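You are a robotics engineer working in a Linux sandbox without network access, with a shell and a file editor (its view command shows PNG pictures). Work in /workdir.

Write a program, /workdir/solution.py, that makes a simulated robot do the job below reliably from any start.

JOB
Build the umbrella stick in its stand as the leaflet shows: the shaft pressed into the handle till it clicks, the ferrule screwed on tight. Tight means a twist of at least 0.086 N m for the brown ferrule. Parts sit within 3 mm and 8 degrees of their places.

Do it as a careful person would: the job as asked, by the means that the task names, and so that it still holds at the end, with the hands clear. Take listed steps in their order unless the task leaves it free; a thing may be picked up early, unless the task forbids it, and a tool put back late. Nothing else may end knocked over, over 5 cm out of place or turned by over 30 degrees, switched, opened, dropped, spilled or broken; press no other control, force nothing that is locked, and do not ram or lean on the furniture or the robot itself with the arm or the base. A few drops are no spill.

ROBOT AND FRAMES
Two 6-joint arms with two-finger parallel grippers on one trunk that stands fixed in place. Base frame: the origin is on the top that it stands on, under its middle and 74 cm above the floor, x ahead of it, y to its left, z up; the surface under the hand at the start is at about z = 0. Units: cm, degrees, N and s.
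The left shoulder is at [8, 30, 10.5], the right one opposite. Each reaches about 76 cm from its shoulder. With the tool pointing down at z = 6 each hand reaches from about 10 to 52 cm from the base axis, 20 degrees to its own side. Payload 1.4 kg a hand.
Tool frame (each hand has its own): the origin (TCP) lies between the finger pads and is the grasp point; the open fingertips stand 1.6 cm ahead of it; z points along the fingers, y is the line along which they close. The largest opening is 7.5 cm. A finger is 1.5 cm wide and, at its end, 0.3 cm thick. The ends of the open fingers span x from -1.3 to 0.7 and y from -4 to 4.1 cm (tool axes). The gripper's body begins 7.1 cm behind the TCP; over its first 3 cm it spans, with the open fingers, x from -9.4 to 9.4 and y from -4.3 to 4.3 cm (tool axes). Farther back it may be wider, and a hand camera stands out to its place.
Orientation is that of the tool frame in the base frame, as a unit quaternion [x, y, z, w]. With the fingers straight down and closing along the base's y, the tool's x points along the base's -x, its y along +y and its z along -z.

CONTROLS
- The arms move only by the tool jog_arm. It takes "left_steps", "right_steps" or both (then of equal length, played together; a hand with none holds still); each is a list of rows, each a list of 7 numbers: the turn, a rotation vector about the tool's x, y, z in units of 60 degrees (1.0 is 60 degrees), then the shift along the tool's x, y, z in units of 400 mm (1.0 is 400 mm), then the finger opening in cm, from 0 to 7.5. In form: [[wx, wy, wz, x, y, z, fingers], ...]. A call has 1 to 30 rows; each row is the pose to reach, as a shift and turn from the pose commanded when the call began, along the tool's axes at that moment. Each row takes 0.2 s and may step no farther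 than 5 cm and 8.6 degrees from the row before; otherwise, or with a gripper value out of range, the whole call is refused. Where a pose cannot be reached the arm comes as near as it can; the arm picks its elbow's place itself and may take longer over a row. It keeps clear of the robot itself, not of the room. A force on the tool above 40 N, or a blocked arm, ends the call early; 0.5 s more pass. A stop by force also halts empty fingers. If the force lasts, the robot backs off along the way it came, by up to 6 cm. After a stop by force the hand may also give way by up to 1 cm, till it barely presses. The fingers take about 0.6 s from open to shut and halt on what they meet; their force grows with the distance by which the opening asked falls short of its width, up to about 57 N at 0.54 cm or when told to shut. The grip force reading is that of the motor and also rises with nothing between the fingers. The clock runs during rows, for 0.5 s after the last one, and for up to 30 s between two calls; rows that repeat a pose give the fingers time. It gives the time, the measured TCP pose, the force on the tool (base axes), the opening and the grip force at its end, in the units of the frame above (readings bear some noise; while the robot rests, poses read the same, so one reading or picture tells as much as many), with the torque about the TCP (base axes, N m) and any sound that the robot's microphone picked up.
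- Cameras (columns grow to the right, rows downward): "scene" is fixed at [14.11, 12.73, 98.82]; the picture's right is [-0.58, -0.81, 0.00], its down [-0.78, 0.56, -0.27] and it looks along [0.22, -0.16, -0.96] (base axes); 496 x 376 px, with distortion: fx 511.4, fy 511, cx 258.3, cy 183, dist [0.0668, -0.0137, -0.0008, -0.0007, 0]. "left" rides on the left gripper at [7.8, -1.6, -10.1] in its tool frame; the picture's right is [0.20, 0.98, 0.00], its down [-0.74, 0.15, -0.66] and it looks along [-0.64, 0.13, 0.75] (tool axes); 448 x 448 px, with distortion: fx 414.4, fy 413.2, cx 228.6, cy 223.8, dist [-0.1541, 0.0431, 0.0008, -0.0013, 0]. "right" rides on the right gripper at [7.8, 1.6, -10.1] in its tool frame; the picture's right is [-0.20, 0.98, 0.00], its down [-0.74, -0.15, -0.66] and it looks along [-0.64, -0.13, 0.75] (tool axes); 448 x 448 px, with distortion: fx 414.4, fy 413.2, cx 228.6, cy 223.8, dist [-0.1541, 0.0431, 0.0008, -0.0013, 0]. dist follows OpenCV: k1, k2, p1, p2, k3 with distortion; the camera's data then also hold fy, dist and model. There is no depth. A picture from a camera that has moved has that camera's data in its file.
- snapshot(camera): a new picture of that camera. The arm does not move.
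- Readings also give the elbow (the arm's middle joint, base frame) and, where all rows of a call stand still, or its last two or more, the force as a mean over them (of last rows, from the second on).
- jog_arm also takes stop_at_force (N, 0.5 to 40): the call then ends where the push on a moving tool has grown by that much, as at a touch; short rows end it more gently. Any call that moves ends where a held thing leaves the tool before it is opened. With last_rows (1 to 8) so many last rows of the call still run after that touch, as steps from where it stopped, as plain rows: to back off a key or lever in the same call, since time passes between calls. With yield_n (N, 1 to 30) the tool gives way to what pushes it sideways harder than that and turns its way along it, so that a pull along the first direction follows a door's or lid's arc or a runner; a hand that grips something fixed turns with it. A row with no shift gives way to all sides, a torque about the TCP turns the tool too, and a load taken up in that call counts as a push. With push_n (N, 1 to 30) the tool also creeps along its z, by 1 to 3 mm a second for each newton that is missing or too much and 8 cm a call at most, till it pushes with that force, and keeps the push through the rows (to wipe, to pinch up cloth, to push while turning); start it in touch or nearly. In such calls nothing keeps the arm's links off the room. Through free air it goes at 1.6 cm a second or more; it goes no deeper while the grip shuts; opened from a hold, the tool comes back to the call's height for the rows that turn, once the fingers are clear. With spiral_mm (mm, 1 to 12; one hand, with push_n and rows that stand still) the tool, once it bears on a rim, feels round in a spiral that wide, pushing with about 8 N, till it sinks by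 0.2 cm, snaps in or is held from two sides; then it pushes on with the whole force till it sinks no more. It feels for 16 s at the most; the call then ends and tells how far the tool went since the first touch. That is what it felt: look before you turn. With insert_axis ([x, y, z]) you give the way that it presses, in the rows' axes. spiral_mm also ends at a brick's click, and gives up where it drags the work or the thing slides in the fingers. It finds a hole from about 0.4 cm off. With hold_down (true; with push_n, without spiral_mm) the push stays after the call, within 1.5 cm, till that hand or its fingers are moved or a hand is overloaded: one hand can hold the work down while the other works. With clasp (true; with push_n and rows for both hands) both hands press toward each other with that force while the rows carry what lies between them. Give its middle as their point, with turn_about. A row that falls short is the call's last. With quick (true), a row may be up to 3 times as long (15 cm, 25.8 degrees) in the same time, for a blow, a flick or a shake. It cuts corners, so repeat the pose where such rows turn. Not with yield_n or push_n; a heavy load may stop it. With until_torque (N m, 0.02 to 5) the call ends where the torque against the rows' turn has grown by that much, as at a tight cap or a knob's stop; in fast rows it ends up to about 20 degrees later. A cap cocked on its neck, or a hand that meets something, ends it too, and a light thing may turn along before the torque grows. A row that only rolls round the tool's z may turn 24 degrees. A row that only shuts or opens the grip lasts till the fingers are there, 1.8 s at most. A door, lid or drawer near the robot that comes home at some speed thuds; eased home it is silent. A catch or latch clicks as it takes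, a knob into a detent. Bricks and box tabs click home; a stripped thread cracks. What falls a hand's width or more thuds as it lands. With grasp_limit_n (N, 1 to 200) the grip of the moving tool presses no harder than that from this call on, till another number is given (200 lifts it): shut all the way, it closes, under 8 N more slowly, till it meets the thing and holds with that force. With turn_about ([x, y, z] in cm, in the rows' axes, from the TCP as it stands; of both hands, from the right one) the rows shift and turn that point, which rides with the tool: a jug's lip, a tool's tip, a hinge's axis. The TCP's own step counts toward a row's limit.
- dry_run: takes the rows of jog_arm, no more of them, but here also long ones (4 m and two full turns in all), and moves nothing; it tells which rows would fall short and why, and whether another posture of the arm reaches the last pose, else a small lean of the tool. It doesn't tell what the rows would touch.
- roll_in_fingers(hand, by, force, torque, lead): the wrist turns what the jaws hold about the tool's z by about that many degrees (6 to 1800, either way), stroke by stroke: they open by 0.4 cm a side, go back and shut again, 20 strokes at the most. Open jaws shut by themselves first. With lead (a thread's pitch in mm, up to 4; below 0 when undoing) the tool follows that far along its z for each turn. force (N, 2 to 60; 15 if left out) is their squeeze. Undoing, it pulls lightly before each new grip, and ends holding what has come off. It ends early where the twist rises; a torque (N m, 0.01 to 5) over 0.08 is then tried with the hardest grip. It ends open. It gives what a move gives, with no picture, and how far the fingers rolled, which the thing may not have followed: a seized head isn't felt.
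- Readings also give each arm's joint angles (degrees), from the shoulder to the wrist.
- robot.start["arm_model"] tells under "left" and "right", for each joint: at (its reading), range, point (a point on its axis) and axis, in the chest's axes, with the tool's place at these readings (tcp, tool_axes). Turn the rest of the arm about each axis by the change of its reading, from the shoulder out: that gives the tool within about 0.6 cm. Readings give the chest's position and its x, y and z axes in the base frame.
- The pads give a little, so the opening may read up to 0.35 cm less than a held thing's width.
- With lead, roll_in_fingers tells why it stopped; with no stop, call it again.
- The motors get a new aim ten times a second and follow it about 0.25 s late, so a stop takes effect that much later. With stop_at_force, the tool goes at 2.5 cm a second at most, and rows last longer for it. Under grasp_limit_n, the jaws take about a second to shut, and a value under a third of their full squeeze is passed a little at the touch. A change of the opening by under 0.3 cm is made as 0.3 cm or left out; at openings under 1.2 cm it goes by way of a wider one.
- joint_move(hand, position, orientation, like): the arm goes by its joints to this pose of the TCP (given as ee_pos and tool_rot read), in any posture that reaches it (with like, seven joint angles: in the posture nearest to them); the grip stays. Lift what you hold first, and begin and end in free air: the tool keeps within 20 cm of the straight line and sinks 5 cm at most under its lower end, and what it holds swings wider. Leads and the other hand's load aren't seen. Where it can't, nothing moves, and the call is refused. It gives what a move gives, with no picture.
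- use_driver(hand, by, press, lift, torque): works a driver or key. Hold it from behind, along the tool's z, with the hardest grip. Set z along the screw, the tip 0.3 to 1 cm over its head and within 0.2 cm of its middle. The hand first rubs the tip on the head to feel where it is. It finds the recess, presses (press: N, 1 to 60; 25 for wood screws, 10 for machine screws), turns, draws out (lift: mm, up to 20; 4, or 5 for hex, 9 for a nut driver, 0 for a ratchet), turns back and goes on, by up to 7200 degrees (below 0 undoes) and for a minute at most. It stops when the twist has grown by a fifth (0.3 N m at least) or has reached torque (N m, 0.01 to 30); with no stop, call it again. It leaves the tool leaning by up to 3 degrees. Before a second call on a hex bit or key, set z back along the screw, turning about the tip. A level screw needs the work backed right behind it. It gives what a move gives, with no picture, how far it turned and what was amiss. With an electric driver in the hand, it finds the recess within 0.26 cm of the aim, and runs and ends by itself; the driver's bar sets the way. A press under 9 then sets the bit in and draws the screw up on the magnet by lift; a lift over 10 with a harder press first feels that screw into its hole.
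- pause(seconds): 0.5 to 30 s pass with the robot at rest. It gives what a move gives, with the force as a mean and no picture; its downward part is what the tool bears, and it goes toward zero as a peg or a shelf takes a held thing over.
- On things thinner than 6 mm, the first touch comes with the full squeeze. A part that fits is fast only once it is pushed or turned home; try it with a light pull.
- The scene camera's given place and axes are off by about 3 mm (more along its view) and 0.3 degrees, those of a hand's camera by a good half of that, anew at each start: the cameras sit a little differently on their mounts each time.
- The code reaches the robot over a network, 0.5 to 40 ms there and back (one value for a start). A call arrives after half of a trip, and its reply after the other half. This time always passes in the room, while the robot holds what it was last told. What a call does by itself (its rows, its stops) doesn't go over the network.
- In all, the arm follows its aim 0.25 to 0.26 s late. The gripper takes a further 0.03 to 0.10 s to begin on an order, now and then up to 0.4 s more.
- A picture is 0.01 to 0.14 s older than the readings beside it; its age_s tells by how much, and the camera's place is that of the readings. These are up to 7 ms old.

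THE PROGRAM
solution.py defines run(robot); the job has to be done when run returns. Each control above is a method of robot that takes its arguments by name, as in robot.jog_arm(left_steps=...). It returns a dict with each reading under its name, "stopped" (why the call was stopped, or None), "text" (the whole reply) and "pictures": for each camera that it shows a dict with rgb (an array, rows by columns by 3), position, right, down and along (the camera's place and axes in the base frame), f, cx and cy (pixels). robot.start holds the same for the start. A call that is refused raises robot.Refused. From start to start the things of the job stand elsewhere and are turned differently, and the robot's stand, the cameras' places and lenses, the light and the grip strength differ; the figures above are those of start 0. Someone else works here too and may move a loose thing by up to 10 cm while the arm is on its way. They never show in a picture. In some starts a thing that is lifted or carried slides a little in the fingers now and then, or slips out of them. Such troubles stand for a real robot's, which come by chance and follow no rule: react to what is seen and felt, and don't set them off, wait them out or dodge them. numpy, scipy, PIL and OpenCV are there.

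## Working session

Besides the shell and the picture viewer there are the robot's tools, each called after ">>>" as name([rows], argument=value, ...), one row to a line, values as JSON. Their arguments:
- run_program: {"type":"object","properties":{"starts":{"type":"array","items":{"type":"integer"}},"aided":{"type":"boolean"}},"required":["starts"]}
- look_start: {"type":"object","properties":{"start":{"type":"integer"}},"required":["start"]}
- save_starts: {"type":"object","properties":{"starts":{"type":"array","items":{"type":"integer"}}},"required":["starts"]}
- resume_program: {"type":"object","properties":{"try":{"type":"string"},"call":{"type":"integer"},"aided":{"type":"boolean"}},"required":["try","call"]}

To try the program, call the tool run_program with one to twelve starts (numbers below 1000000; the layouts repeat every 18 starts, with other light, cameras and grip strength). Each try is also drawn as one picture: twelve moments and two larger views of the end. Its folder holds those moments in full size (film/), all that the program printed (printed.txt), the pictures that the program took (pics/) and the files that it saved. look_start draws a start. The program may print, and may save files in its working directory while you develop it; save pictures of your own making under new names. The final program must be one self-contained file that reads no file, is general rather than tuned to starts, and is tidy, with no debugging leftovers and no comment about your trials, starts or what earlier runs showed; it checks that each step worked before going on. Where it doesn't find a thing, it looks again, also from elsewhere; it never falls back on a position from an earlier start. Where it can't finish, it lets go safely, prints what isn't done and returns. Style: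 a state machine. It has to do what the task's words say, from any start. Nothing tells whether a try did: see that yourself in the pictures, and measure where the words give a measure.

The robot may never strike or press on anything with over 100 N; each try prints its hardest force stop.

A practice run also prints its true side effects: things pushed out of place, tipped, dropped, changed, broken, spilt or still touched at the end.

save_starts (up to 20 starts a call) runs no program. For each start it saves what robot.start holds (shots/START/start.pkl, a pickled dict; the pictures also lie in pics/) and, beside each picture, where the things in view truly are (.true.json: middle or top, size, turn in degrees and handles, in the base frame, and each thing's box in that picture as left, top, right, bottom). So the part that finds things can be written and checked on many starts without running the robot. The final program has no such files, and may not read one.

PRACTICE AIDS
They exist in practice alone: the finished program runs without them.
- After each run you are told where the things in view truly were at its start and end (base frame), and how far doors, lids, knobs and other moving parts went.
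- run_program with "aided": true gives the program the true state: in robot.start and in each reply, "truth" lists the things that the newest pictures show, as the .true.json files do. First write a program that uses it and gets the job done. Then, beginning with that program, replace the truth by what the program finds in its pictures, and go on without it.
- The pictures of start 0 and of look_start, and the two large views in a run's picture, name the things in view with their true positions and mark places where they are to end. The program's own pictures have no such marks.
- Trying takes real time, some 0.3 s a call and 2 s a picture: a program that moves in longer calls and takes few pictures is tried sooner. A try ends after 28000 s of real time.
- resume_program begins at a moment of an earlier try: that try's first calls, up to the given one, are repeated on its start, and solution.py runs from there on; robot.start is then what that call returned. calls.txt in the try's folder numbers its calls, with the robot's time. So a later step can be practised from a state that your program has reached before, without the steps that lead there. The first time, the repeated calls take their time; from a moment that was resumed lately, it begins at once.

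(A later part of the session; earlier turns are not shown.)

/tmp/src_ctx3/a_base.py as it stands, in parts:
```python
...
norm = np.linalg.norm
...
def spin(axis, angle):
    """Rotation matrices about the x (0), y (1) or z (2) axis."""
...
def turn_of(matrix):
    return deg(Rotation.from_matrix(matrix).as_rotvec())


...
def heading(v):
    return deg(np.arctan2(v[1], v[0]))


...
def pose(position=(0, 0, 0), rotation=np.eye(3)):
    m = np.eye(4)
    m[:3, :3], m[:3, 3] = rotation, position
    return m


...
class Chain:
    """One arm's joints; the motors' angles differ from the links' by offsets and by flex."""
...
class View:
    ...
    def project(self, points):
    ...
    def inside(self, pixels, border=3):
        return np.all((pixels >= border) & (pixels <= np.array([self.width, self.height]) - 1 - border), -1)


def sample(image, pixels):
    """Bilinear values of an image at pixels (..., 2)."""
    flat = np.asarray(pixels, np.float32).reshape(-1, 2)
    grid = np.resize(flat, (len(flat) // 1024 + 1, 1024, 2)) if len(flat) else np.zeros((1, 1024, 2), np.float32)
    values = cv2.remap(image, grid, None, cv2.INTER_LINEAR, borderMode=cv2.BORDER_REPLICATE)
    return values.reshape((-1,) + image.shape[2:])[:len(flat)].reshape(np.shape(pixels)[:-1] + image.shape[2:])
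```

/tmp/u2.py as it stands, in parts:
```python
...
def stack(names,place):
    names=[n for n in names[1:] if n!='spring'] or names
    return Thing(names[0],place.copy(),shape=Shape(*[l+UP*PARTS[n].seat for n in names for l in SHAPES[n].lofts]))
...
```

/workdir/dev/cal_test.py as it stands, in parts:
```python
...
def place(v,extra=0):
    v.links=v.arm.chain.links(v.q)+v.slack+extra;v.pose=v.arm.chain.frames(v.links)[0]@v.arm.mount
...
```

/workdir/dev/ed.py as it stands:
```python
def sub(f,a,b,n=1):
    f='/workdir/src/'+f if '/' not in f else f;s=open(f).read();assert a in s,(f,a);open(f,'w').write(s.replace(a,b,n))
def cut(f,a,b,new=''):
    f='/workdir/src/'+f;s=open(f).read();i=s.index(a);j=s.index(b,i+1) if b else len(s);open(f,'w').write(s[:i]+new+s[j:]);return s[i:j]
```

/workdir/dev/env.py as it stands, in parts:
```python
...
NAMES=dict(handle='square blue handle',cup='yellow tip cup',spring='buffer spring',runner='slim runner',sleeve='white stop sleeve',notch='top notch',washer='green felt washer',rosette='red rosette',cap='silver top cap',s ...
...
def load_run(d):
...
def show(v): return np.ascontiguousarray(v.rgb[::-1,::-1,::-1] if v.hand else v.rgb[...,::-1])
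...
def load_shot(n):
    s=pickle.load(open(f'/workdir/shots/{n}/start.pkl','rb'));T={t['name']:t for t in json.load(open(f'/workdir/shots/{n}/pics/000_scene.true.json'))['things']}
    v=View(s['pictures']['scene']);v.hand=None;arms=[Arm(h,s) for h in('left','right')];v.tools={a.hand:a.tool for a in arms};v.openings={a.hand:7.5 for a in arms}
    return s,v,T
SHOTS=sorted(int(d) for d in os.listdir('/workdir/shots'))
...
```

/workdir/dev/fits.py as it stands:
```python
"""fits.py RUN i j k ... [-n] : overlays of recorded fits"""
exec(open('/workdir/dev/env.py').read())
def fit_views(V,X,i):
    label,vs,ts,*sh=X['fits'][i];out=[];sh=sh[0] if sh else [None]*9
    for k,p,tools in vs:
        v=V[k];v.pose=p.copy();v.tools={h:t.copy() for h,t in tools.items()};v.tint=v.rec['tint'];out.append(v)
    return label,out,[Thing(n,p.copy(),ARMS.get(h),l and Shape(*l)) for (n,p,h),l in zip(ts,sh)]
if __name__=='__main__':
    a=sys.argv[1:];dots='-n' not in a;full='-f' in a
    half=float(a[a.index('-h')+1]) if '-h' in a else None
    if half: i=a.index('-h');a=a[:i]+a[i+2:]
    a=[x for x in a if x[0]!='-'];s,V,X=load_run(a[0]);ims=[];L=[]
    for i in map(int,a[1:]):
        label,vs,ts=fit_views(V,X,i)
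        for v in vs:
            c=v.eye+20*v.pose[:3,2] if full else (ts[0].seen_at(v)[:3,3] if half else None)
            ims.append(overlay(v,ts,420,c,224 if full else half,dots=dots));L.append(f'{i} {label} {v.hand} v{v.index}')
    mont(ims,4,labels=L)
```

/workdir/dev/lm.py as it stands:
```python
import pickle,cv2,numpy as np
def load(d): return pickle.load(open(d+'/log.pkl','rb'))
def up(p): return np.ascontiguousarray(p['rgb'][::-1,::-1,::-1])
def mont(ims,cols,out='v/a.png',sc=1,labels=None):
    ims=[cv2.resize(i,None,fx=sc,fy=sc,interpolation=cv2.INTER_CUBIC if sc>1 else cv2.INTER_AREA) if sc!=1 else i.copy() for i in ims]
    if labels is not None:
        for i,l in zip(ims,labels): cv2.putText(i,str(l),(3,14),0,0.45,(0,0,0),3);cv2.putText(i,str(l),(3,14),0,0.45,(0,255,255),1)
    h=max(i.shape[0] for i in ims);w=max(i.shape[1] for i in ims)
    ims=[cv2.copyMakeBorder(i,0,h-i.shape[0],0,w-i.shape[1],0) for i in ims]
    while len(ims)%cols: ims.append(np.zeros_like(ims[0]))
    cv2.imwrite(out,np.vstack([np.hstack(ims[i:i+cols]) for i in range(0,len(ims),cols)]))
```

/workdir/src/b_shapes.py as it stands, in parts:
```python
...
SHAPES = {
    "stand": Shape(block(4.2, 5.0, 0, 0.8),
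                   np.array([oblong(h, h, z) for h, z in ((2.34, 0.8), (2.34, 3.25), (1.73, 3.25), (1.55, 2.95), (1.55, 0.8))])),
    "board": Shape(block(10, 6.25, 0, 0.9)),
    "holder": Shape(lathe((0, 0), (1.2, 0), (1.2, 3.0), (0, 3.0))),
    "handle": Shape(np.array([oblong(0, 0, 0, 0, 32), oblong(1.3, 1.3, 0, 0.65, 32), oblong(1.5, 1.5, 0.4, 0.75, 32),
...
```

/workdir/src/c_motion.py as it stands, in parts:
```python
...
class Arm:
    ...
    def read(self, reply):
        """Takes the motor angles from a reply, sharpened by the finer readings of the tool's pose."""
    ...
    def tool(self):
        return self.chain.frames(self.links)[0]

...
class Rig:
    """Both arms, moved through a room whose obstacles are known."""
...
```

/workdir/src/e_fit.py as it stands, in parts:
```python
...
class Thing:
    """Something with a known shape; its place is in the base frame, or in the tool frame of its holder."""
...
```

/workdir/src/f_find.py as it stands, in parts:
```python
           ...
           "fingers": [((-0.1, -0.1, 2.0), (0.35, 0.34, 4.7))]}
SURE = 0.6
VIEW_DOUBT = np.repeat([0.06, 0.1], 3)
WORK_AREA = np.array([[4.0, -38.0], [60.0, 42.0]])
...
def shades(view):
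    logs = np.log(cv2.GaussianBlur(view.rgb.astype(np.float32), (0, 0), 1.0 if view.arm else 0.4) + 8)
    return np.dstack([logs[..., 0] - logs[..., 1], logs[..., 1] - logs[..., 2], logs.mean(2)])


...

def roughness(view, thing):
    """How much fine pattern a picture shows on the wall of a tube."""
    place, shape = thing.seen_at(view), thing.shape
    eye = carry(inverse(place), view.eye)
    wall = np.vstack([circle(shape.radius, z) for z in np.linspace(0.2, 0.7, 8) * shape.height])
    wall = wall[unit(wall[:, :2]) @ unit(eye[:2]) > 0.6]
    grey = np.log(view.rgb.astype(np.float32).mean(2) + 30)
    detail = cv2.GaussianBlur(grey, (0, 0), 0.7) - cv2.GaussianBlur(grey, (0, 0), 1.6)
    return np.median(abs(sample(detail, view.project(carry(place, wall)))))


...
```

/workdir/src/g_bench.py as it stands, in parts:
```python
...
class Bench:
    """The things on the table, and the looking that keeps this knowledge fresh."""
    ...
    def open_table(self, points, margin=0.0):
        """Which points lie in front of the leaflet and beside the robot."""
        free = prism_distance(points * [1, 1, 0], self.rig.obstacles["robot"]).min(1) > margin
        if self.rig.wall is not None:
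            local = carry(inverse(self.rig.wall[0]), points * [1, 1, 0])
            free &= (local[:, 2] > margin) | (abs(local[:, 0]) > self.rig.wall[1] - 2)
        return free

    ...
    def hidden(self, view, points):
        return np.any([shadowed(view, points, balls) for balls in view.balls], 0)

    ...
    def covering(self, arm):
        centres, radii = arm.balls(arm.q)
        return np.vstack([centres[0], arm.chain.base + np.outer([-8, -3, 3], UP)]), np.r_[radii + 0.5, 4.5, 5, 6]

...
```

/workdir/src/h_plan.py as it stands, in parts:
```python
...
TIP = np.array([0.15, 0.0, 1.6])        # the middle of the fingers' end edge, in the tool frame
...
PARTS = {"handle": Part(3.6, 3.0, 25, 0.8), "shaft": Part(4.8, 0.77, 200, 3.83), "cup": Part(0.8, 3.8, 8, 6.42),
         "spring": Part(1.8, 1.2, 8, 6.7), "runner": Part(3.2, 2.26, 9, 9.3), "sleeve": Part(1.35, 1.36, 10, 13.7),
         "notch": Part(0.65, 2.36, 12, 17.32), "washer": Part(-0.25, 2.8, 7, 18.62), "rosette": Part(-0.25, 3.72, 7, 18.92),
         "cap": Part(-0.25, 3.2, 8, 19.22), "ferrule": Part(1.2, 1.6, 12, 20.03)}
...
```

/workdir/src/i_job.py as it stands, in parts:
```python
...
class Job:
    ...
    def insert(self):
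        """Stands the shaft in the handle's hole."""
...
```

```bash
cd /workdir && awk '/== PICK shaft/,/== PRESS/' runs/018_start70/log.txt | cut -c1-200 | head -12; cat > /tmp/a.py <<'E'
import sys;sys.path.insert(0,'/workdir/dev')
from env import *
s,V,X=load_run('018_start70')
ims=[]
for v in V:
    if 108<=v.call<=125:
        print(v.index,v.call,v.hand,v.tag,[(t['name'][-5:],t['centre'],t['tilt'],t['yaw']) for t in v.rec['truth'] if t['name'] in('peg board','short shaft','red rosette')]);ims.append(cv2.resize(show(v),(448,448)) )
for c,st in X['states']:
    if 112<=c<=123: print(c,{h:(x[1],x[3]) for h,x in st.items() if x[3]<7.4})
while len(ims)%3: ims.append(ims[0]*0)
cv2.imwrite('/workdir/v/a.png',np.vstack([np.hstack(ims[i:i+3]) for i in range(0,len(ims),3)]))
E
python /tmp/a.py | cut -c1-220 | head -30; grep -n "PARTS = " -A16 src/h_plan.py
```

```text
[107 226s] == PICK shaft
[107 226s] grasp right True lean 57 world 57 az 60 open 2.5 [30.74 15.98  0.9 ]
[112 240s] glance 8 0.61 [ 0.06 -0.02 -0.38] [ 0.    0.   -0.01] <30.5 16.1 9.7 t2 y-82>
[114 242s] glance 9 0.51 [-0.06 -0.    0.22] [ 0.   -0.    0.03] <30.5 16.1 9.7 t2 y-82>
[119 248s] gripped 0.66 53.0
[121 252s] lifted 10 0.7 0.57 <30.3 15.8 11.5 t2 y-77>
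[121 252s] == INSERT shaft
[125 260s] measure 11 [0.5  0.54 0.54 0.53 0.45 0.57 0.35 0.54 0.34] held [-0.45  0.01  0.89] -5.3 target [ 0.14 -0.07  0.03] [-0.1  0. ] [0.8 0.  0.6 0.4] rel [0.07 1.22 8.75] tilt 5.8 <29.9 0.1 15.5
[128 262s] measure 12 [0.72 0.65 0.6 ] held [ 0.15 -0.01  0.18] -1.1 target [0.14 0.02 0.05] [0.2 0.5] [0.8 0.  0.6 0.4] rel [0.35 1.23 8.09] tilt 4.6 <30.5 0.4 15.2 t2 y-85>
[128 262s] settle 0 18.5
[136 278s] settle 8 20.7
[138 278s] measure 13 [0.7  0.64 0.59] held [ 0.05  0.01 -0.07] 0.6 target [ 0.05 -0.09 -0.06] [0.4 0.3] [0.8 0.  0.5 0.4] rel [0.39 1.02 8.11] tilt 2.1 <30.7 0.4 15.2 t1 y-86>
46 112 right PICK shaft [('sette', [17.5, 13.9, 2.1], 0, -81.0), ('shaft', [30.5, 16.1, 9.7], 2, -82.0), ('board', [24.4, 12.0, 2.0], 0, -81.0), ('board', [29.5, -14.1, 1.1], 0, -88.0)]
47 114 right PICK shaft [('sette', [17.5, 13.9, 2.1], 0, -81.0), ('shaft', [30.5, 16.1, 9.7], 2, -82.0), ('board', [24.4, 12.0, 2.0], 0, -81.0), ('board', [29.5, -14.1, 1.1], 0, -88.0)]
48 121 right PICK shaft [('sette', [17.4, 15.6, 2.1], 0, -87.0), ('shaft', [30.3, 15.8, 11.5], 2, -77.0), ('board', [24.0, 12.8, 2.0], 0, -88.0), ('board', [29.5, -14.1, 1.1], 0, -88.0)]
49 124 right INSERT shaft [('sette', [17.7, 1.4, 0.2], 180, 93.0), ('shaft', [29.9, 0.1, 15.5], 4, -85.0), ('board', [24.3, 11.9, 2.0], 0, -90.0), ('board', [29.5, -14.1, 1.1], 0, -88.0)]
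50 125 left INSERT shaft [('sette', [17.7, 1.4, 0.2], 180, 93.0), ('shaft', [29.9, 0.1, 15.5], 4, -85.0), ('board', [24.3, 11.9, 2.0], 0, -90.0), ('board', [29.5, -14.1, 1.1], 0, -88.0)]
113 {'left': (array([-1.5, -1.2, -3.5]), 4.44), 'right': (array([-2. , -3.2, -0.4]), 2.52)}
115 {'left': (array([ 0. , -1.2, -2.4]), 4.44), 'right': (array([-3.2, -4.2, -0.1]), 2.52)}
116 {'left': (array([-1.1, -1.4, -2.1]), 4.44), 'right': (array([-0.4,  0.4,  0.1]), 2.52)}
117 {'left': (array([-0.8, -1.5, -3.4]), 4.44), 'right': (array([-0.2, -0.9, -0.7]), 2.52)}
118 {'left': (array([-0.6, -1. , -2.9]), 4.44), 'right': (array([-0.8, -1.4,  0.3]), 0.66)}
119 {'left': (array([-0.5, -1.5, -1.8]), 4.44), 'right': (array([-0.4, -0.8, -1. ]), 0.66)}
120 {'left': (array([-0.4, -0.8, -2.3]), 4.44), 'right': (array([-0.1, -0.1, -2.4]), 0.7)}
122 {'left': (array([-0.4, -1.7, -2.5]), 4.44), 'right': (array([1.1, 2.8, 0.2]), 0.66)}
123 {'right': (array([1.4, 2.4, 0. ]), 0.66)}
10:PARTS = {"handle": Part(3.6, 3.0, 25, 0.8), "shaft": Part(4.8, 0.77, 200, 3.83), "cup": Part(0.8, 3.8, 8, 6.42),
11-         "spring": Part(1.8, 1.2, 8, 6.7), "runner": Part(3.2, 2.26, 9, 9.3), "sleeve": Part(1.35, 1.36, 10, 13.7),
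12-         "notch": Part(0.65, 2.36, 12, 17.32), "washer": Part(-0.25, 2.8, 7, 18.62), "rosette": Part(-0.25, 3.72, 7, 18.92),
13-         "cap": Part(-0.25, 3.2, 8, 19.22), "ferrule": Part(1.2, 1.6, 12, 20.03)}
14-REVERSIBLE = ("spring", "sleeve", "washer", "rosette")
15-Grasp = collections.namedtuple("Grasp", "arm hold opening rise")
16-
17-
18-def hold_on(name, azimuth, lean, depth=0.0, flat=False):
19-    """A tool pose in a part's own frame. A disc that lies flat is taken with the fingertips' lower corners."""
20-    rotation = leaning(azimuth, lean)
21-    beyond, height = 0.7 if name == "shaft" else 0.25, PARTS[name].grip
22-    if flat:
23-        beyond, height = 0.55 * np.cos(rad(lean)) - 0.12, 0.55 * np.sin(rad(lean)) + 0.1
24-    return pose(spin(2, azimuth) @ (beyond, 0, height) - rotation @ (TIP - depth * UP), rotation)
25-
26-
```

View /workdir/v/a.png

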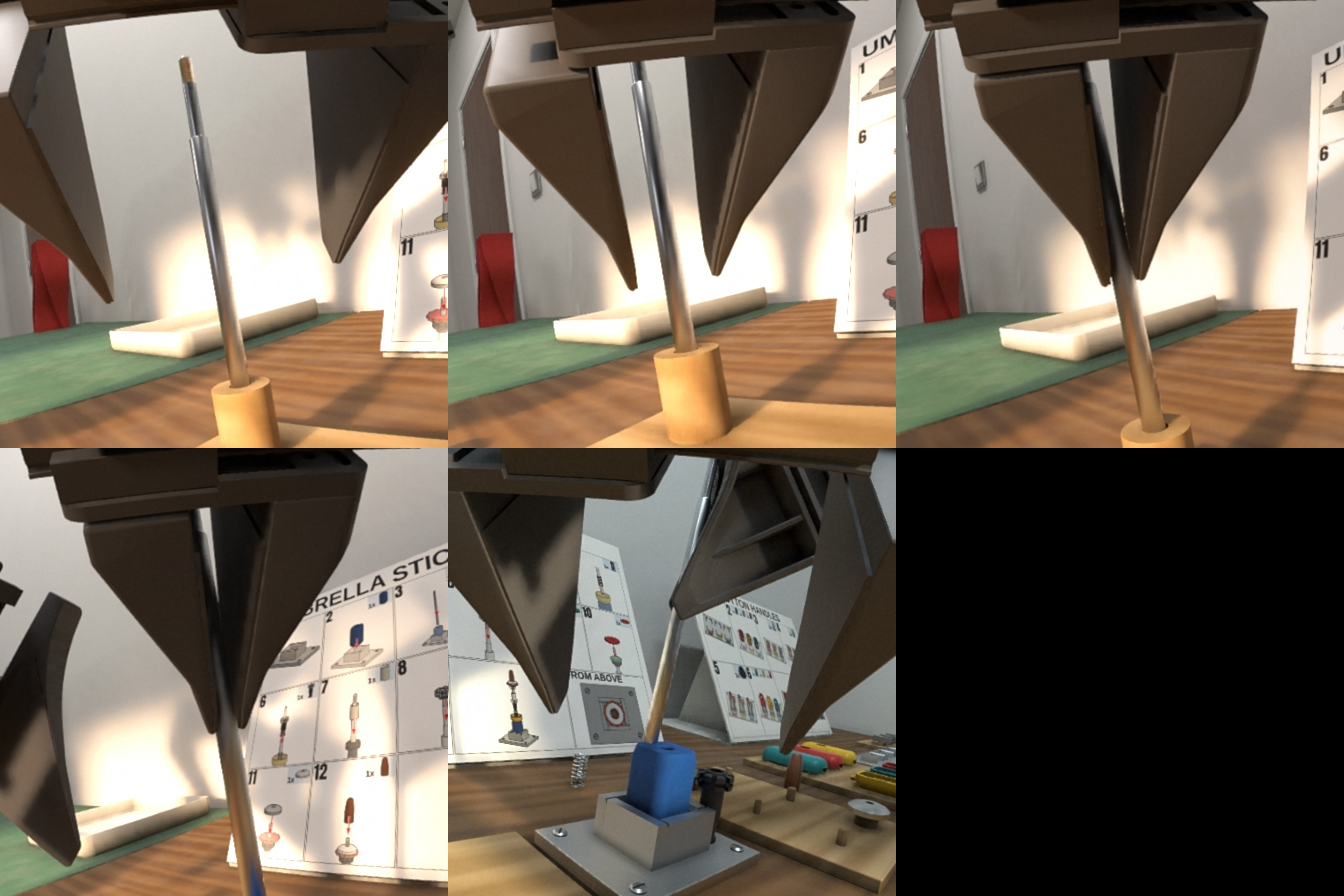

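```bash
cd /workdir && cat > /tmp/a.py <<'E'
import sys,re;sys.path.insert(0,'/workdir/dev')
from env import *
for d in sorted(glob.glob('/workdir/runs/01[78]*')):
    L=open(d+'/log.txt').read()
    if 'PICK shaft' not in L: continue
    seg=L[L.index('== PICK shaft'):L.index('== INSERT shaft')]
    g=re.search(r'grasp (\w+) True (.*) open',seg);c0=int(re.search(r'\[(\d+) \d+s\] gripped',seg)[1]);hand=g[1]
    s,V,X=load_run(d);ch=Chain(hand,s);S=dict(X['states'])
    a,b=ch.tool(S[c0][hand][0]),ch.tool(S[c0+1][hand][0]);p=ch.tool(S[c0-2][hand][0])
    tr=lambda c,n:[t for v in V if v.call<=c and v.tag=='PICK shaft' for t in v.rec['truth'] or [] if t['name']==n and t['centre'][2]>1.5][-1]
    try:
        s0,s1=tr(c0,'short shaft'),tr(c0+2,'short shaft');b0,b1=tr(c0,'peg board'),tr(c0+2,'peg board')
        t=f"shaft {np.array(s1['centre'])-s0['centre']} t{s0['tilt']}>{s1['tilt']} board {np.array(b1['centre'])-b0['centre']} {b1['yaw']-b0['yaw']}"
    except Exception as e: t=''
    print(d[-7:],hand[0],g[2],'grip',(a-p)[:3,3],'lift',(b-a)[:3,3],turn_of(b[:3,:3]@a[:3,:3].T).round(1),'lag',(X['aims'][c0+1][1]-S[c0+1][hand][0]).round(1),t)
E
python /tmp/a.py | cut -c1-260 | head -30; cat src/h_plan.py | sed -n 1,9p;  sed -n 26,172p src/h_plan.py
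```

```text
start18 r lean 57 world 57 az 60 grip [ 0.03 -0.    0.01] lift [-0.02  0.09  3.8 ] [-0.6  0.5  0.4] lag [-0.  -1.8 -1.7  1.5 -0.5 -0.5] shaft [-0.1  0.2  3.6] t0>1 board [0. 0. 0.] 0.0
start22 l lean 57 world 57 az 0 grip [0.01 0.03 0.  ] lift [-0.04  0.02  4.52] [ 0.4  0.4 -0.3] lag [ 0.  -1.1 -1.4  0.9 -0.  -0.5] shaft [-0.1  0.1  4.5] t0>0 board [0. 0. 0.] 0.0
start25 r lean 57 world 57 az 48 grip [-0.01  0.01  0.  ] lift [ 0.06 -0.05  3.84] [-0.7  0.6  0.5] lag [ 0.1 -1.9 -1.6  1.2 -0.2 -0.5] shaft [-0.1  0.1  3.7] t0>1 board [-0.1  0.   0. ] 0.0
start26 r lean 57 world 57 az 48 grip [-0.02  0.02  0.01] lift [0.08 0.11 3.95] [-0.9  0.5  0.1] lag [ 0.  -2.  -0.9  0.6  0.   0. ] shaft [0.1 0.  3.8] t0>1 board [0. 0. 0.] 0.0
start31 r lean 57 world 57 az 60 grip [ 0.01  0.   -0.  ] lift [ 0.05 -0.02  3.87] [-0.9  0.5  0.2] lag [-0.1 -1.7 -1.3  0.9 -0.5 -0.6] shaft [-0.1  0.1  3.7] t0>1 board [-0.1  0.   0. ] 0.0
start32 r lean 57 world 57 az 60 grip [ 0.06 -0.03  0.  ] lift [ 0.2  -0.13  5.13] [-0.1  0.  -0.1] lag [-0.3  1.3 -0.9  0.3 -0.7 -0.7] shaft [-0.2  0.1  5.2] t0>0 board [0. 0. 0.] 0.0
start55 r lean 57 world 57 az 60 grip [-0.02  0.04  0.05] lift [ 0.24 -0.12  3.87] [-0.6  0.6  0. ] lag [-0.2 -1.9 -1.6  1.1 -0.4 -0. ] shaft [-0.1  0.1  3.7] t0>1 board [-0.1  0.   0. ] 0.0
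start56 r lean 57 world 57 az 60 grip [-0.  0.  0.] lift [ 0.17 -0.13  4.38] [-0.8  0.5  0. ] lag [-0.3 -1.9 -0.7  0.3 -0.6 -0.8] shaft [-0.2  0.   4.3] t0>1 board [-0.1  0.   0. ] 0.0
start57 r lean 57 world 57 az 48 grip [-0.01  0.03  0.04] lift [-0.01 -0.03  4.33] [-0.7  0.4  0.1] lag [ 0.  -1.6 -1.1  0.6  0.1  0.1] shaft [0.  0.  4.2] t0>1 board [0. 0. 0.] 0.0
start60 r lean 57 world 57 az 48 grip [-0.01  0.02  0.01] lift [0.02 0.11 3.67] [-0.9  0.8  0.1] lag [ 0.  -2.2 -1.1  0.6  0.1  0.1] shaft [0.3 0.  3.5] t0>2 board [ 0.  -0.1  0. ] 0.0
start61 r lean 57 world 57 az 48 grip [ 0.02 -0.01 -0.  ] lift [ 0.28 -0.15  3.79] [-1.2  0.5  0. ] lag [-0.1 -2.2 -0.7  0.3 -0.6 -0.5] shaft [0.1 0.  3.6] t0>2 board [0. 0. 0.] 0.0
start63 r lean 57 world 57 az 60 grip [0.01 0.01 0.03] lift [-0.03  0.    4.27] [-0.3  0.3  0.3] lag [ 0.  -1.5 -2.   1.4 -0.5 -0.7] shaft [0.  0.  4.1] t0>1 board [0. 0. 0.] 0.0
start64 r lean 57 world 57 az 60 grip [ 0.06 -0.05  0.01] lift [0.25 0.   4.83] [-0.1  0.1 -0.2] lag [-0.3  1.  -1.   0.7 -0.1 -0.1] shaft [0.  0.1 4.8] t0>0 board [0. 0. 0.] 0.0
start69 r lean 57 world 57 az 60 grip [-0.03  0.05  0.02] lift [ 0.29 -0.16  3.82] [-1.1  0.8 -0.1] lag [-0.2 -1.8 -1.   0.5 -0.6 -0.6] shaft [0.  0.2 3.7] t0>1 board [0. 0. 0.] 0.0
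start70 r lean 57 world 57 az 60 grip [0.03 0.01 0.02] lift [-0.19 -0.31  4.2 ] [-1.4  0.5  0. ] lag [-0.  -1.4 -1.5 -0.1 -0.1  0.1] shaft [-0.2 -0.3  1.8] t2>2 board [-0.4  0.8  0. ] -7.0
start71 r lean 57 world 57 az 60 grip [ 0.04 -0.02  0.02] lift [ 0.26 -0.16  3.95] [-0.6  0.6 -0.1] lag [-0.1 -1.9 -1.5  1.1 -0.4 -0.1] shaft [0.  0.  3.8] t0>1 board [0. 0. 0.] 0.0


# ------------------------------------------------------------------------------ planning grasps

TIP = np.array([0.15, 0.0, 1.6])        # the middle of the fingers' end edge, in the tool frame
SOCKET_RIM, HANDLE_TOP, SHAFT_STEP, SHAFT_TIP = 3.25, 6.4, 17.3, 21.33      # heights in the stand

# In the leaflet's order: height of the fingertips on the part, its width there, the squeeze (N), the height of its seat.
Part = collections.namedtuple("Part", "grip width squeeze seat")

def release_pose(held, place):
    """The tool pose that sets a held part at a place, or a little higher if the fingertips would meet the table."""
    tool = place @ inverse(held.place)
    return moved(tool, UP * max(0.0, 0.45 - carry(tool, [TIP - (0.6, 0, 0), TIP + (0.6, 0, 0)])[:, 2].min()))


def lean_of(tool):
    """The fingers' lean from straight down, below zero when the camera's side is up."""
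    return deg(np.arctan2(-tool[2, 0], -tool[2, 2]))


def azimuth_of(tool):
    return heading(np.cross(tool[:3, 1], UP))


def squared_up(thing):
    """Turns a part's frame within its symmetry, so that its y axis is as level as can be and it points upward."""
    place = thing.place
    if thing.name in REVERSIBLE and place[2, 2] < -0.3:
        place = place @ pose(2 * thing.shape.middle, spin(0, 180))
    yaw = heading(place[2, :2]) if place[2, 2] < 0.995 else 0.0
    return place @ pose(rotation=spin(2, 90 * round(yaw / 90) if thing.name == "handle" else yaw))


class Planner:
    """Chooses how to take a part so that it can be brought to its place."""

    def __init__(self, rig, bench):
        self.rig, self.bench = rig, bench

    def reaches(self, arm, tools, opening, skip=(), margin=2.5):
        """The arm's gaps at some tool poses with the other arm parked, or None if one is out of reach."""
        motors = [arm.chain.motors(tool, margin) for tool in tools]
        if any(q is None for q in motors):
            return None
        partner = self.bench.parked(self.rig.other(arm))
        return np.min(self.rig.gaps(arm, np.array(motors), skip, opening, False, partner), 0)

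    def stance(self, arm, name, hold, caution=1.0):
        """The part's upright pose over the stand, at height zero, in which an arm brings it to its seat best."""
        stand, seat = self.bench.things["stand"].place, PARTS[name].seat
        heights = (seat, seat + 6.0) if name in ("handle", "shaft") else (max(seat, 10.0), SHAFT_TIP + 2.2)
        radial = heading(stand[:3, 3] - arm.chain.base) - azimuth_of(hold)
        yaws = radial + np.array([0, 12, -12, 25, -25, 40, -40, 55, -55])
        if name == "handle":
            yaws = sorted(heading(stand[:3, 0]) + np.arange(4) * 90, key=lambda yaw: abs(wrap(yaw - radial)))[:2]
        for yaw in yaws:
            place = pose(stand[:3, 3], spin(2, yaw))
            gaps = self.reaches(arm, [moved(place, UP * z) @ hold for z in heights], PARTS[name].width + 1,
                                ("stick", "later", "stand", name), 4 * caution)
            if gaps is not None and gaps.min() > 0.8 * caution:
                return place
        return None

    def holds(self, thing, direct):
        """Ways to take a part, each with a cost: direct ones suit its way onto the stick, the others only lift it."""
        name, place = thing.name, squared_up(thing)
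        lying, flat = bool(place[2, 2] < 0.5), self.bench.lies_flat(thing)
        frames = [place] + [place @ pose(2 * thing.shape.middle, spin(0, 180))] * (lying and name in REVERSIBLE)
        azimuths = range(0, 360, 90 if name == "handle" or lying else 12)
        if lying:
            leans = {60: 0, 56: 0.3, 64: 0.6, 72: 1.2, 80: 1.8, 90: 2.4} if direct else {56: 0, 90: 1, -90: 1, 75: 1.3, -75: 1.3, 105: 1.3, -105: 1.3}
        elif direct:
            leans = {57: 0, 60: 0.5, 54: 0.5} if name == "shaft" else {38: flat, 32: 0.6, 44: 0.6 + flat}
        else:
            leans = {15: 0, 0: 0.5, 30: 0.3, -15: 1}
        depths = (0.3, 0, -0.2) if lying else (0,) if flat else (0, -0.25)
        for frame, azimuth, lean, depth in itertools.product(frames, azimuths, leans, depths):
            hold = hold_on(name, azimuth, lean, depth, flat)
            tool = frame @ hold
            if -36 < lean_of(tool) < 62 and abs(tool[2, 1]) < 0.3:
                yield leans[lean] + 4 * abs(tool[2, 1]) - 3 * depth, frame, hold

    def grasp(self, thing, direct=True):
        """The best grasp of a part, or None. Sets the part's frame to suit."""
        name, options = thing.name, []
        self.bench.mind_clutter(middle_of(thing))
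        for (cost, frame, hold), arm in itertools.product(self.holds(thing, direct), self.rig.arms):
            q = arm.chain.motors(frame @ hold, 4.0)
            if q is not None:
                options.append((cost + (q[5] / 70) ** 2 + 8 / arm.chain.room(q), arm, frame, hold))
        skip = [name] + ["holder"] * (name == "shaft") + ["stick"] * self.bench.is_mounted(thing) + ["later"] * (name == "handle")
        sunk = self.bench.support(name, middle_of(thing)) - carry(thing.place, thing.shape.points)[:, 2].min()
        best, fits = None, {}
        for cost, arm, frame, hold in sorted(options, key=lambda option: option[0]):
            if best is not None and cost > best[0]:
                break
            tool = moved(frame @ hold, UP * max(sunk, 0.0))
            rise = -5.5 * tool[:3, 2] + UP if name == "shaft" and frame[2, 2] > 0.5 else 4.5 * UP - 2 * tool[:3, 2]
            for spare in (1.7, 1.0):
                opening = PARTS[name].width + spare
                gaps = self.reaches(arm, [moved(tool, rise * s) for s in (0, 0.18, 0.55, 1)] + [moved(tool, 5.0 * UP)], opening, skip)
                if gaps is None or gaps.min() < 0.1:
                    continue
                key = arm.hand, round(lean_of(hold))
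                if direct and key not in fits:
                    fits[key] = self.stance(arm, name, hold) is not None
                total = cost + 5 * max(0, 1.0 - gaps[1:].min()) + 6 * max(0, 0.25 - gaps[0]) + 1.7 - spare
                if fits.get(key, True) and (best is None or total < best[0]):
                    best = total, frame, Grasp(arm, hold, opening, rise)
        if best is None:
            return None
        thing.place = best[1]
        return best[2]

    def will_be_free(self, thing):
        """Whether a hand will get at a part when the stick stands."""
        self.rig.obstacles["later"] = [prism(self.bench.things["stand"].place, radius=2.0, top=SHAFT_TIP)]
        try:
            return self.grasp(thing.at(thing.place)) is not None
        finally:
            del self.rig.obstacles["later"]

    def free_spots(self):
        """Places on the bare table with room all round, the roomiest first."""
        grid = np.mgrid[14:49:2, -24:33:2, 0:1].reshape(3, -1).T.astype(float)
        grid = grid[self.bench.open_table(grid, 5.0)]
        others = [p for key, group in self.rig.obstacles.items() if key != "clutter" for p in group]
        others += [prism(pose(cell), radius=1.3, top=3) for cell in self.bench.clutter]
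        room = np.minimum(prism_distance(grid, others).min(1), norm(grid - self.bench.things["stand"].place[:3, 3], axis=1) - 7)
        spots = []
        for k in np.argsort(0.05 * norm(grid - (30, 0, 0), axis=1) - np.minimum(room, 6)):
            if room[k] > 2.5 and all(norm(grid[k] - spot) > 3 for spot in spots):
                spots.append(grid[k])
        return spots[:12]

    def resting_place(self, arm):
        """Where to put the held part down, upright if it can be done, so that it can be taken for mounting."""
        held, fallback, upright = arm.load, None, lean_of(inverse(arm.load.place))
        leans = [lean for lean in (upright, upright - 90 * np.sign(upright)) if -37 < lean < 62]
        for lean, spot in itertools.product(leans, self.free_spots()):
            self.bench.mind_clutter(spot)
            for swerve in sorted(range(-165, 181, 45 if lean == upright else 15), key=abs):
                rotation = leaning(heading(spot - arm.chain.base) + swerve, lean) @ held.place[:3, :3]
                centre = spot - UP * ((held.shape.points - held.shape.middle) @ rotation[2]).min()
                place = pose(centre - rotation @ held.shape.middle, rotation)
                tool = release_pose(held, place)
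                gaps = self.reaches(arm, [tool, moved(tool, 6 * UP)], PARTS[held.name].width + 1.4)
                if gaps is not None and gaps.min() > 0.1:
                    fallback = place if fallback is None else fallback
                    if all(self.will_be_free(Thing(held.name, moved(place, rotation=spin(2, error), about=centre)))
                           for error in (0, -9, 9)):
                        return place
        if fallback is None:
            raise Trouble("there is no room to put it down")
        return fallback
```

```bash
cd /workdir && awk '/== INSERT shaft/,/== CHECK shaft/' runs/018_start70/log.txt | sed 's/measure \([0-9]*\) \[[^]]*\]/m\1/; s/target \[[^]]*\] \[[^]]*\]//' | cut -c1-170 | grep -v "settle 0" | head -40; python dev/fits.py 018_start70 11 12 14 16 -f
```

```text
[121 252s] == INSERT shaft
[125 260s] m11 held [-0.45  0.01  0.89] -5.3  [0.8 0.  0.6 0.4] rel [0.07 1.22 8.75] tilt 5.8 <29.9 0.1 15.5 t4 y-85>
[128 262s] m12 held [ 0.15 -0.01  0.18] -1.1  [0.8 0.  0.6 0.4] rel [0.35 1.23 8.09] tilt 4.6 <30.5 0.4 15.2 t2 y-85>
[136 278s] settle 8 20.7
[138 278s] m13 held [ 0.05  0.01 -0.07] 0.6  [0.8 0.  0.5 0.4] rel [0.39 1.02 8.11] tilt 2.1 <30.7 0.4 15.2 t1 y-86>
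[146 293s] settle 8 20.1
[148 293s] m14 held [ 0.09 -0.01  0.19] -0.6  [0.8 0.  0.6 0.4] rel [0.47 1.15 7.89] tilt 3.5 <30.8 0.2 15.2 t2 y-87>
[156 309s] settle 8 20.4
[158 309s] m15 held [ 0.16 -0.    0.09] -0.1  [0.8 0.  0.6 0.4] rel [0.54 1.01 7.71] tilt 3.4 <30.9 0.0 15.2 t2 y-88>
[166 323s] settle 8 18.7
[168 323s] m16 held [ 0.14  0.01 -0.01] 0.6  [0.8 0.  0.5 0.4] rel [0.43 0.82 7.56] tilt 2.4 <31.0 -0.1 15.2 t2 y-89>
[176 337s] settle 8 14.8
[177 338s] sank 2.02 dq [ 0.12  1.77 -0.4  -2.39 -0.    0.08] [-2.3 -2.9  5.3]
[179 338s] m17 held [ 0.04 -0.01  0.13] -0.6  [0.8 0.  0.6 0.4] rel [0.98 1.33 7.42] tilt 4.8 <31.7 0.5 15.1 t2 y-89>
[179 338s] enter 0 depth -1.02 beside 1.65
[182 342s] m18 held [0.21 0.01 0.05] 0.5  [0.8 0.  0.6 0.4] rel [0.19 0.17 7.4 ] tilt 0.4 <30.9 -0.7 15.2 t3 y-89>
[190 349s] settle 8 8.1
[192 349s] m19 held [ 0.13 -0.01  0.12] 0.5  [0.8 0.  0.5 0.4] rel [0.21 0.18 7.14] tilt 1.8 <30.9 -0.7 15.2 t1 y-89>
[200 357s] settle 8 5.3
[202 357s] m20 held [ 0.05  0.02 -0.09] 0.6  [0.8 0.  0.5 0.4] rel [ 0.31 -0.07  7.24] tilt 1.0 <30.9 -0.7 15.2 t2 y-89>
[210 365s] settle 8 5.9
[212 365s] m21 held [-0.06 -0.01  0.07] -0.3  [0.8 0.  0.5 0.4] rel [0.26 0.18 7.11] tilt 1.5 <30.9 -0.6 15.2 t2 y-89>
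[220 372s] settle 8 6.8
[222 372s] m22 held [0.02 0.   0.01] 0.0  [0.8 0.  0.5 0.4] rel [0.27 0.19 7.1 ] tilt 1.3 <30.9 -0.5 15.2 t2 y-89>
[230 380s] settle 8 3.9
[231 382s] sank 1.55 dq [ 0.08  0.97 -0.22 -1.28  0.3   0.  ] [-3.9 -4.5  5.1]
[233 382s] m23 held [ 0.01 -0.    0.06] -0.2  [0.8 0.  0.5 0.4] rel [0.64 0.47 7.13] tilt 2.2 <31.3 -0.2 15.2 t1 y-89>
[233 382s] enter 1 depth -0.73 beside 0.80
[236 384s] m24 held [0.21 0.   0.12] 0.2  [0.8 0.  0.6 0.4] rel [-0.02 -0.23  6.9 ] tilt 1.1 <30.7 -0.9 15.2 t3 y-89>
[244 390s] m25 held [0.08 0.   0.04] -0.1  [0.8 0.  0.6 0.4] rel [ 0.1  -0.2   6.82] tilt 0.6 <30.7 -0.8 15.2 t3 y-89>
[252 397s] settle 8 1.1
[254 397s] m26 held [ 0.14 -0.    0.12] 0.1  [0.8 0.  0.6 0.4] rel [-0.06  0.01  6.62] tilt 0.8 <30.5 -0.7 15.2 t3 y-89>
[262 405s] settle 8 1.9
[264 405s] m27 held [ 0.07 -0.    0.12] -0.2  [0.8 0.  0.6 0.4] rel [-0.02 -0.01  6.8 ] tilt 0.4 <30.5 -0.8 15.5 t2 y-89>
[265 407s] sank 1.25 dq [ 0.05  0.74 -0.01 -0.45  0.31  0.  ] [-2.3 -4.5  3.8]
[267 407s] m28 held [ 0.02 -0.   -0.01] -0.1  [0.8 0.  0.6 0.4] rel [-0.21  0.12  6.43] tilt 0.4 <30.7 -0.7 15.2 t2 y-90>
[267 407s] enter 2 depth -0.03 beside 0.25
[270 408s] m29 held [ 0.04  0.01 -0.05] 0.4  [0.8 0.  0.6 0.4] rel [-0.31 -0.54  6.56] tilt 1.7 <30.3 -1.1 15.2 t3 y-90>
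[278 417s] settle 8 2.9
[280 417s] m30 held [-0.01  0.   -0.04] 0.2  [0.8 0.  0.6 0.4] rel [ 0.1  -0.32  6.79] tilt 0.7 <30.5 -0.7 15.3 t2 y-89>
```

View /workdir/v/a.png

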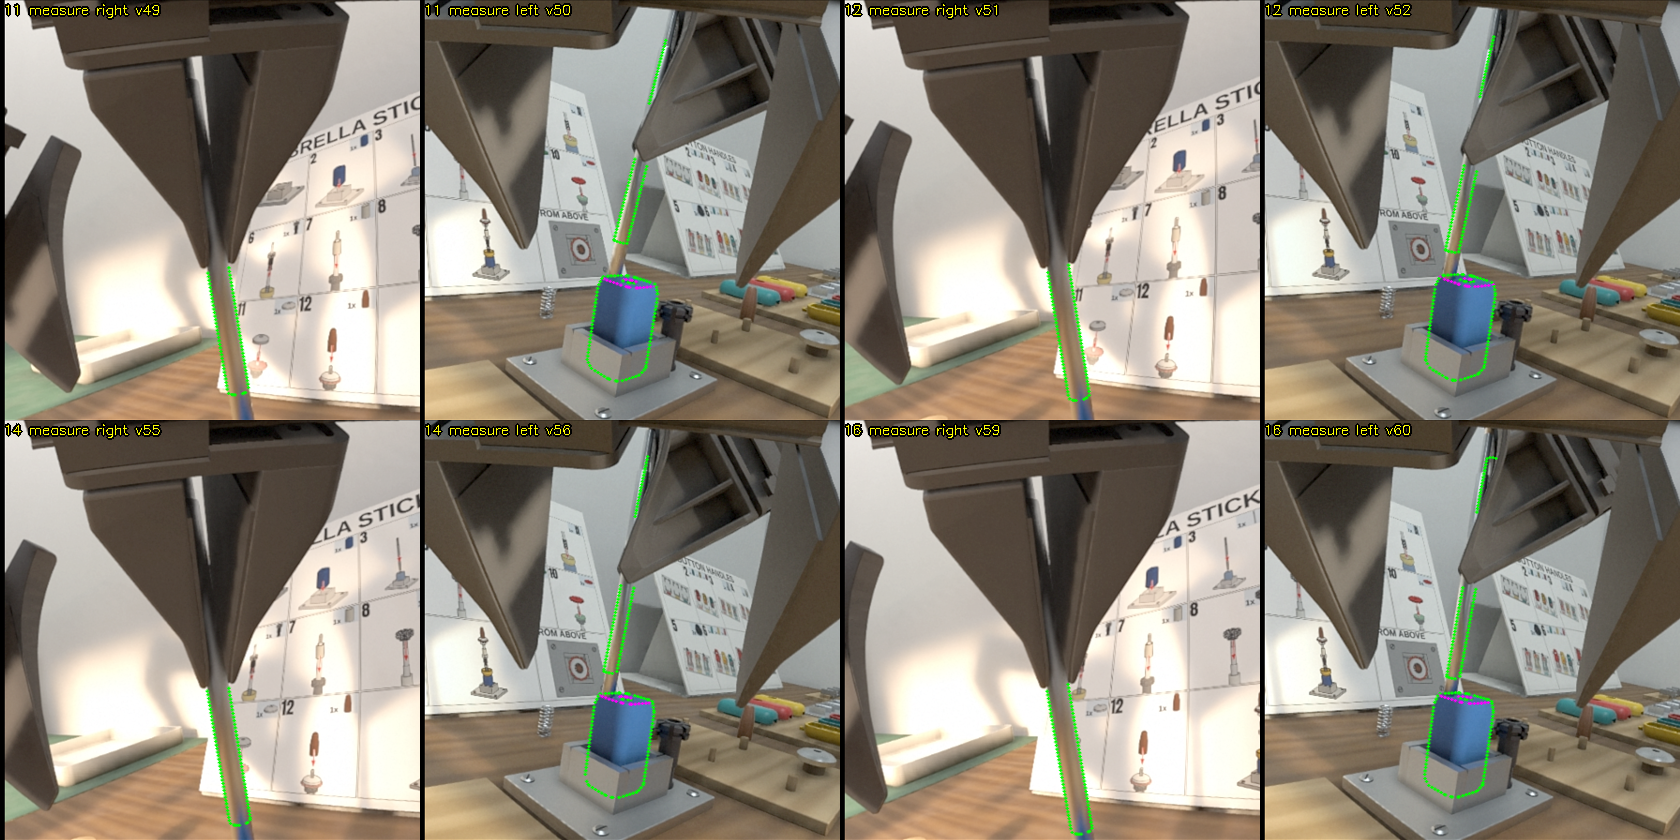

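```bash
cd /workdir && cat > /tmp/a.py <<'E'
import sys,re;sys.path.insert(0,'/workdir/dev')
from env import *
# true slide of each held part in the fingers between consecutive truths
for d in sorted(glob.glob('/workdir/runs/01[78]*')):
    s,V,X=load_run(d);S=dict(X['states']);out=[];last=None
    for v in V:
        for h,a in v.arms.items():
            if not a['load']: continue
            t=[t for t in v.rec['truth'] or [] if t['name']==NAMES[a['load']]]
            if not t: continue
            dz=t[0]['centre'][2]-(a['tool']@pose(TIP))[2,3]
            exp=SHAPES[a['load']].height/2-PARTS[a['load']].grip
            if not last or last[0]!=a['load']: last=(a['load'],exp,0)
            if abs(dz-last[1])>0.55 and t[0]['tilt']<30 and 'ASIDE' not in v.tag: out.append(f"{a['load']}@{v.call}({v.tag[:4]}) {dz-last[1]:.1f} t{t[0]['tilt']}")
            last=(a['load'],dz,0)
    print(d[-7:],*out[:12])
s,V,X=load_run('018_start70');S=dict(X['states'])
print([(c,S[c]['right'][3:]) for c in range(118,128) if c in S])
E
python /tmp/a.py | cut -c1-300 | head -30
```

```text
start18
start22
start25 handle@136(SEAT) -1.0 t2
start26
start31
start32
start55
start56 runner@301(THRE) -1.9 t1
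start57
start60
start61 handle@115(SEAT) -1.5 t1
start63
start64
start66
start69
start70 shaft@121(PICK) -2.2 t2
start71
[(118, (0.66, 52.7)), (119, (0.66, 53.0)), (120, (0.7, 52.1)), (122, (0.66, 52.8)), (123, (0.66, 52.8)), (126, (0.66, 53.0))]
```

```bash
cd /workdir && cp -r src /tmp/src_bak_018 && cat > /tmp/e.py <<'E'
import sys;sys.path.insert(0,'/workdir/dev')
from ed import *
sub('f_find.py','''def roughness(view, thing):''','''def find_plate(views, name, hidden, allowed):
    """The place where a rectangular plate's four sides stand out best from the table, and its score."""
    pitch, middle, gap = 0.25, np.array([30.0, 0.0, 0.7]), 3
    line = np.arange(-180, 181) * pitch
    cells = np.stack(np.meshgrid(line, line, 0.0), -1)[:, :, 0]
    charts = []
    for view in views:
        pixels = view.project(cells + middle)
        seen = view.inside(pixels) & ~cv2.resize(np.uint8(hidden(view, cells[::4, ::4] + middle)), cells.shape[:2]).astype(bool)
        charts.append(np.float32(np.dstack([sample(shades(view), pixels) @ CONTRASTS[name], seen])))
    free, best = np.float32(allowed(cells[::4, ::4].reshape(-1, 3) + middle)).reshape(91, 91), (0.0, None)
    halves = np.round(SHAPES[name].points[:, :2].max(0) / pitch).astype(int)
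    for yaw in range(0, 180, 3):
        def turned(image):
            return cv2.warpAffine(image, cv2.getRotationMatrix2D((180, 180), yaw, 1.0), cells.shape[:2])

        score, images = turned(cv2.resize(free, cells.shape[:2])), [turned(chart) for chart in charts]
        for axis, way in itertools.product((0, 1), (1, -1)):
            sums = 0
            for image in images:
                inner, outer = (np.roll(image, -way * (halves[axis] + step), 1 - axis) for step in (-gap, gap))
                seen = inner[..., 1] * outer[..., 1]
                sums += np.dstack([np.clip(inner[..., 0] - outer[..., 0], 0, 1) * seen, seen])
            sums = cv2.blur(sums / np.maximum(sums[..., 1:], 1), np.where([axis, 1 - axis], 2 * halves - 1, 1).tolist())
            score *= (sums[..., 0] + 0.04) / (sums[..., 1] + 0.2)
        cell = np.unravel_index(score.argmax(), score.shape)
        if score[cell] > best[0]:
            best = score[cell], pose((spin(2, yaw) @ cells[cell] + middle) * [1, 1, 0], spin(2, yaw))
    return best[0] ** 0.25, Thing(name, best[1])


def roughness(view, thing):''')
sub('f_find.py','SURE = 0.6\n','CONTRASTS = {"stand": (-2.2, -2.2, 0.3), "board": (-3.0, 3.0, 1.0)}      # from the table\'s shade to a plate\'s\nSURE = 0.6\n')
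E
python /tmp/e.py; cat > dev/fix_test.py <<'E'
import sys;sys.path.insert(0,'/workdir/dev')
from env import *
from multiprocessing import Pool
def bench_of(n):
    if isinstance(n,int):
        s,v,T=load_shot(n);S=[v]
        class R: start=s
        rig=Rig(R);b=Bench(rig);v.balls=[b.covering(a) for a in rig.arms]
    else:
        s,V,X=load_run(n);S=[v for v in V if not v.hand and v.call<12];n=int(n.split('start')[1])
        class R: start=s
        rig=Rig(R);b=Bench(rig)
        for v in S:
            v.pose=v.given
            for a in rig.arms: a.q=v.arms[a.hand]['q']
            v.balls=[b.covering(a) for a in rig.arms]
    b.scenes=S;return n,b
def one(key):
    n,b=bench_of(key);out=[];known=[];t0=time.time()
    for name in('stand','board','board','board','stand'):
        def allowed(p): return np.all([p[:,0]<50,abs(p[:,1])<32,b.open_table(p,3),*(norm(p[:,:2]-k,axis=1)>9 for k in known)],0)
        sc,t=find_plate(b.scenes,name,b.hidden,allowed);known.append(t.place[:2,3]);out.append((sc,t.place[:2,3],heading(t.place[:3,0])%180))
    out[1:3]=sorted(out[1:3],key=lambda o:o[1][1])
    return key,n,out,time.time()-t0
if __name__=='__main__':
    keys=SHOTS+[os.path.basename(d) for d in sorted(glob.glob('/workdir/runs/01[78]*'))]
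    R=Pool(4).map(one,keys);print('time',R[0][3])
    good=[[],[],[]];false=[[],[]]
    for L in range(18):
        rs=[r for r in R if r[1]%18==L]
        med=[np.median([np.r_[r[2][k][1],r[2][k][2]] for r in rs],0) for k in range(3)]
        for r in rs:
            err=[norm(r[2][k][1]-med[k][:2]) for k in range(3)]
            if max(err)>1.2 or min(o[0] for o in r[2][:3])<.55: print(r[0],L,np.array(err).round(1),[round(float(o[0]),2) for o in r[2]])
            for k in range(3):
                if err[k]<1.2: good[k].append(r[2][k][0])
            false[0].append(r[2][3][0]);false[1].append(r[2][4][0])
    for g in good: print('good',np.percentile(g,[0,5,50]))
    for g in false: print('false',np.percentile(g,[50,95,100]))
E
nproc; OMP_NUM_THREADS=1 timeout 550 python dev/fix_test.py 2>&1 | tail -40
```

```text
2
time 5.687959432601929
112 4 [0.4 0.4 0.6] [0.87, 0.69, 0.55, 0.45, 0.4]
221 5 [27.7 18.2  0.2] [0.55, 0.43, 0.59, 0.39, 0.4]
114 6 [1.3 1.3 1.5] [0.86, 0.7, 0.63, 0.28, 0.32]
223 7 [ 0.8 19.9 33.4] [0.85, 0.63, 0.78, 0.61, 0.34]
12 12 [ 0.2 13.5  1. ] [0.87, 0.63, 0.64, 0.3, 0.3]
102 12 [0.6 4.8 1.3] [0.86, 0.44, 0.6, 0.38, 0.4]
120 12 [0.4 1.4 0. ] [0.85, 0.46, 0.56, 0.41, 0.44]
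138 12 [ 0.2  5.7 32.2] [0.87, 0.57, 0.7, 0.33, 0.33]
156 12 [ 0.8 13.3  1.1] [0.87, 0.49, 0.61, 0.34, 0.35]
174 12 [ 0.  13.2  0.8] [0.87, 0.46, 0.61, 0.31, 0.34]
210 12 [ 0.7  6.1 32.5] [0.87, 0.56, 0.67, 0.34, 0.32]
228 12 [0.9 1.4 0.4] [0.86, 0.47, 0.56, 0.44, 0.42]
018_start66 12 [1.  4.7 0.8] [0.74, 0.56, 0.63, 0.5, 0.35]
1004 14 [ 0.8 15.5  0.7] [0.86, 0.47, 0.64, 0.38, 0.45]
good [0.74 0.8  0.87]
good [0.56 0.68 0.71]
good [0.55 0.58 0.65]
false [0.43 0.61 0.65]
false [0.33 0.41 0.48]
```

```bash
cd /workdir && cat > /tmp/a.py <<'E'
import sys;sys.path.insert(0,'/workdir/dev')
from fix_test import *
ims=[]
for key in (223,112,221,'018_start66','018_start70',120):
    n,b=bench_of(key);v=b.scenes[-1]
    g=np.mgrid[58:8:-.2,36:-44:-.2,0.7:1].transpose(1,2,3,0)[:,:,0];px=v.project(g)
    rgb=sample(v.rgb,px)[...,::-1];S=sample(shades(v),px)@CONTRASTS['board'];S=np.clip((S-np.median(S))*80+80,0,255).astype(np.uint8)
    S=np.dstack([S,S,S]);S[b.hidden(v,g),0]=160
    ims.append(np.hstack([rgb,S]))
cv2.imwrite('/workdir/v/a.png',np.vstack([np.hstack(ims[i:i+2]) for i in (0,2,4)]))
E
python /tmp/a.py
```

```text
(no output)
```

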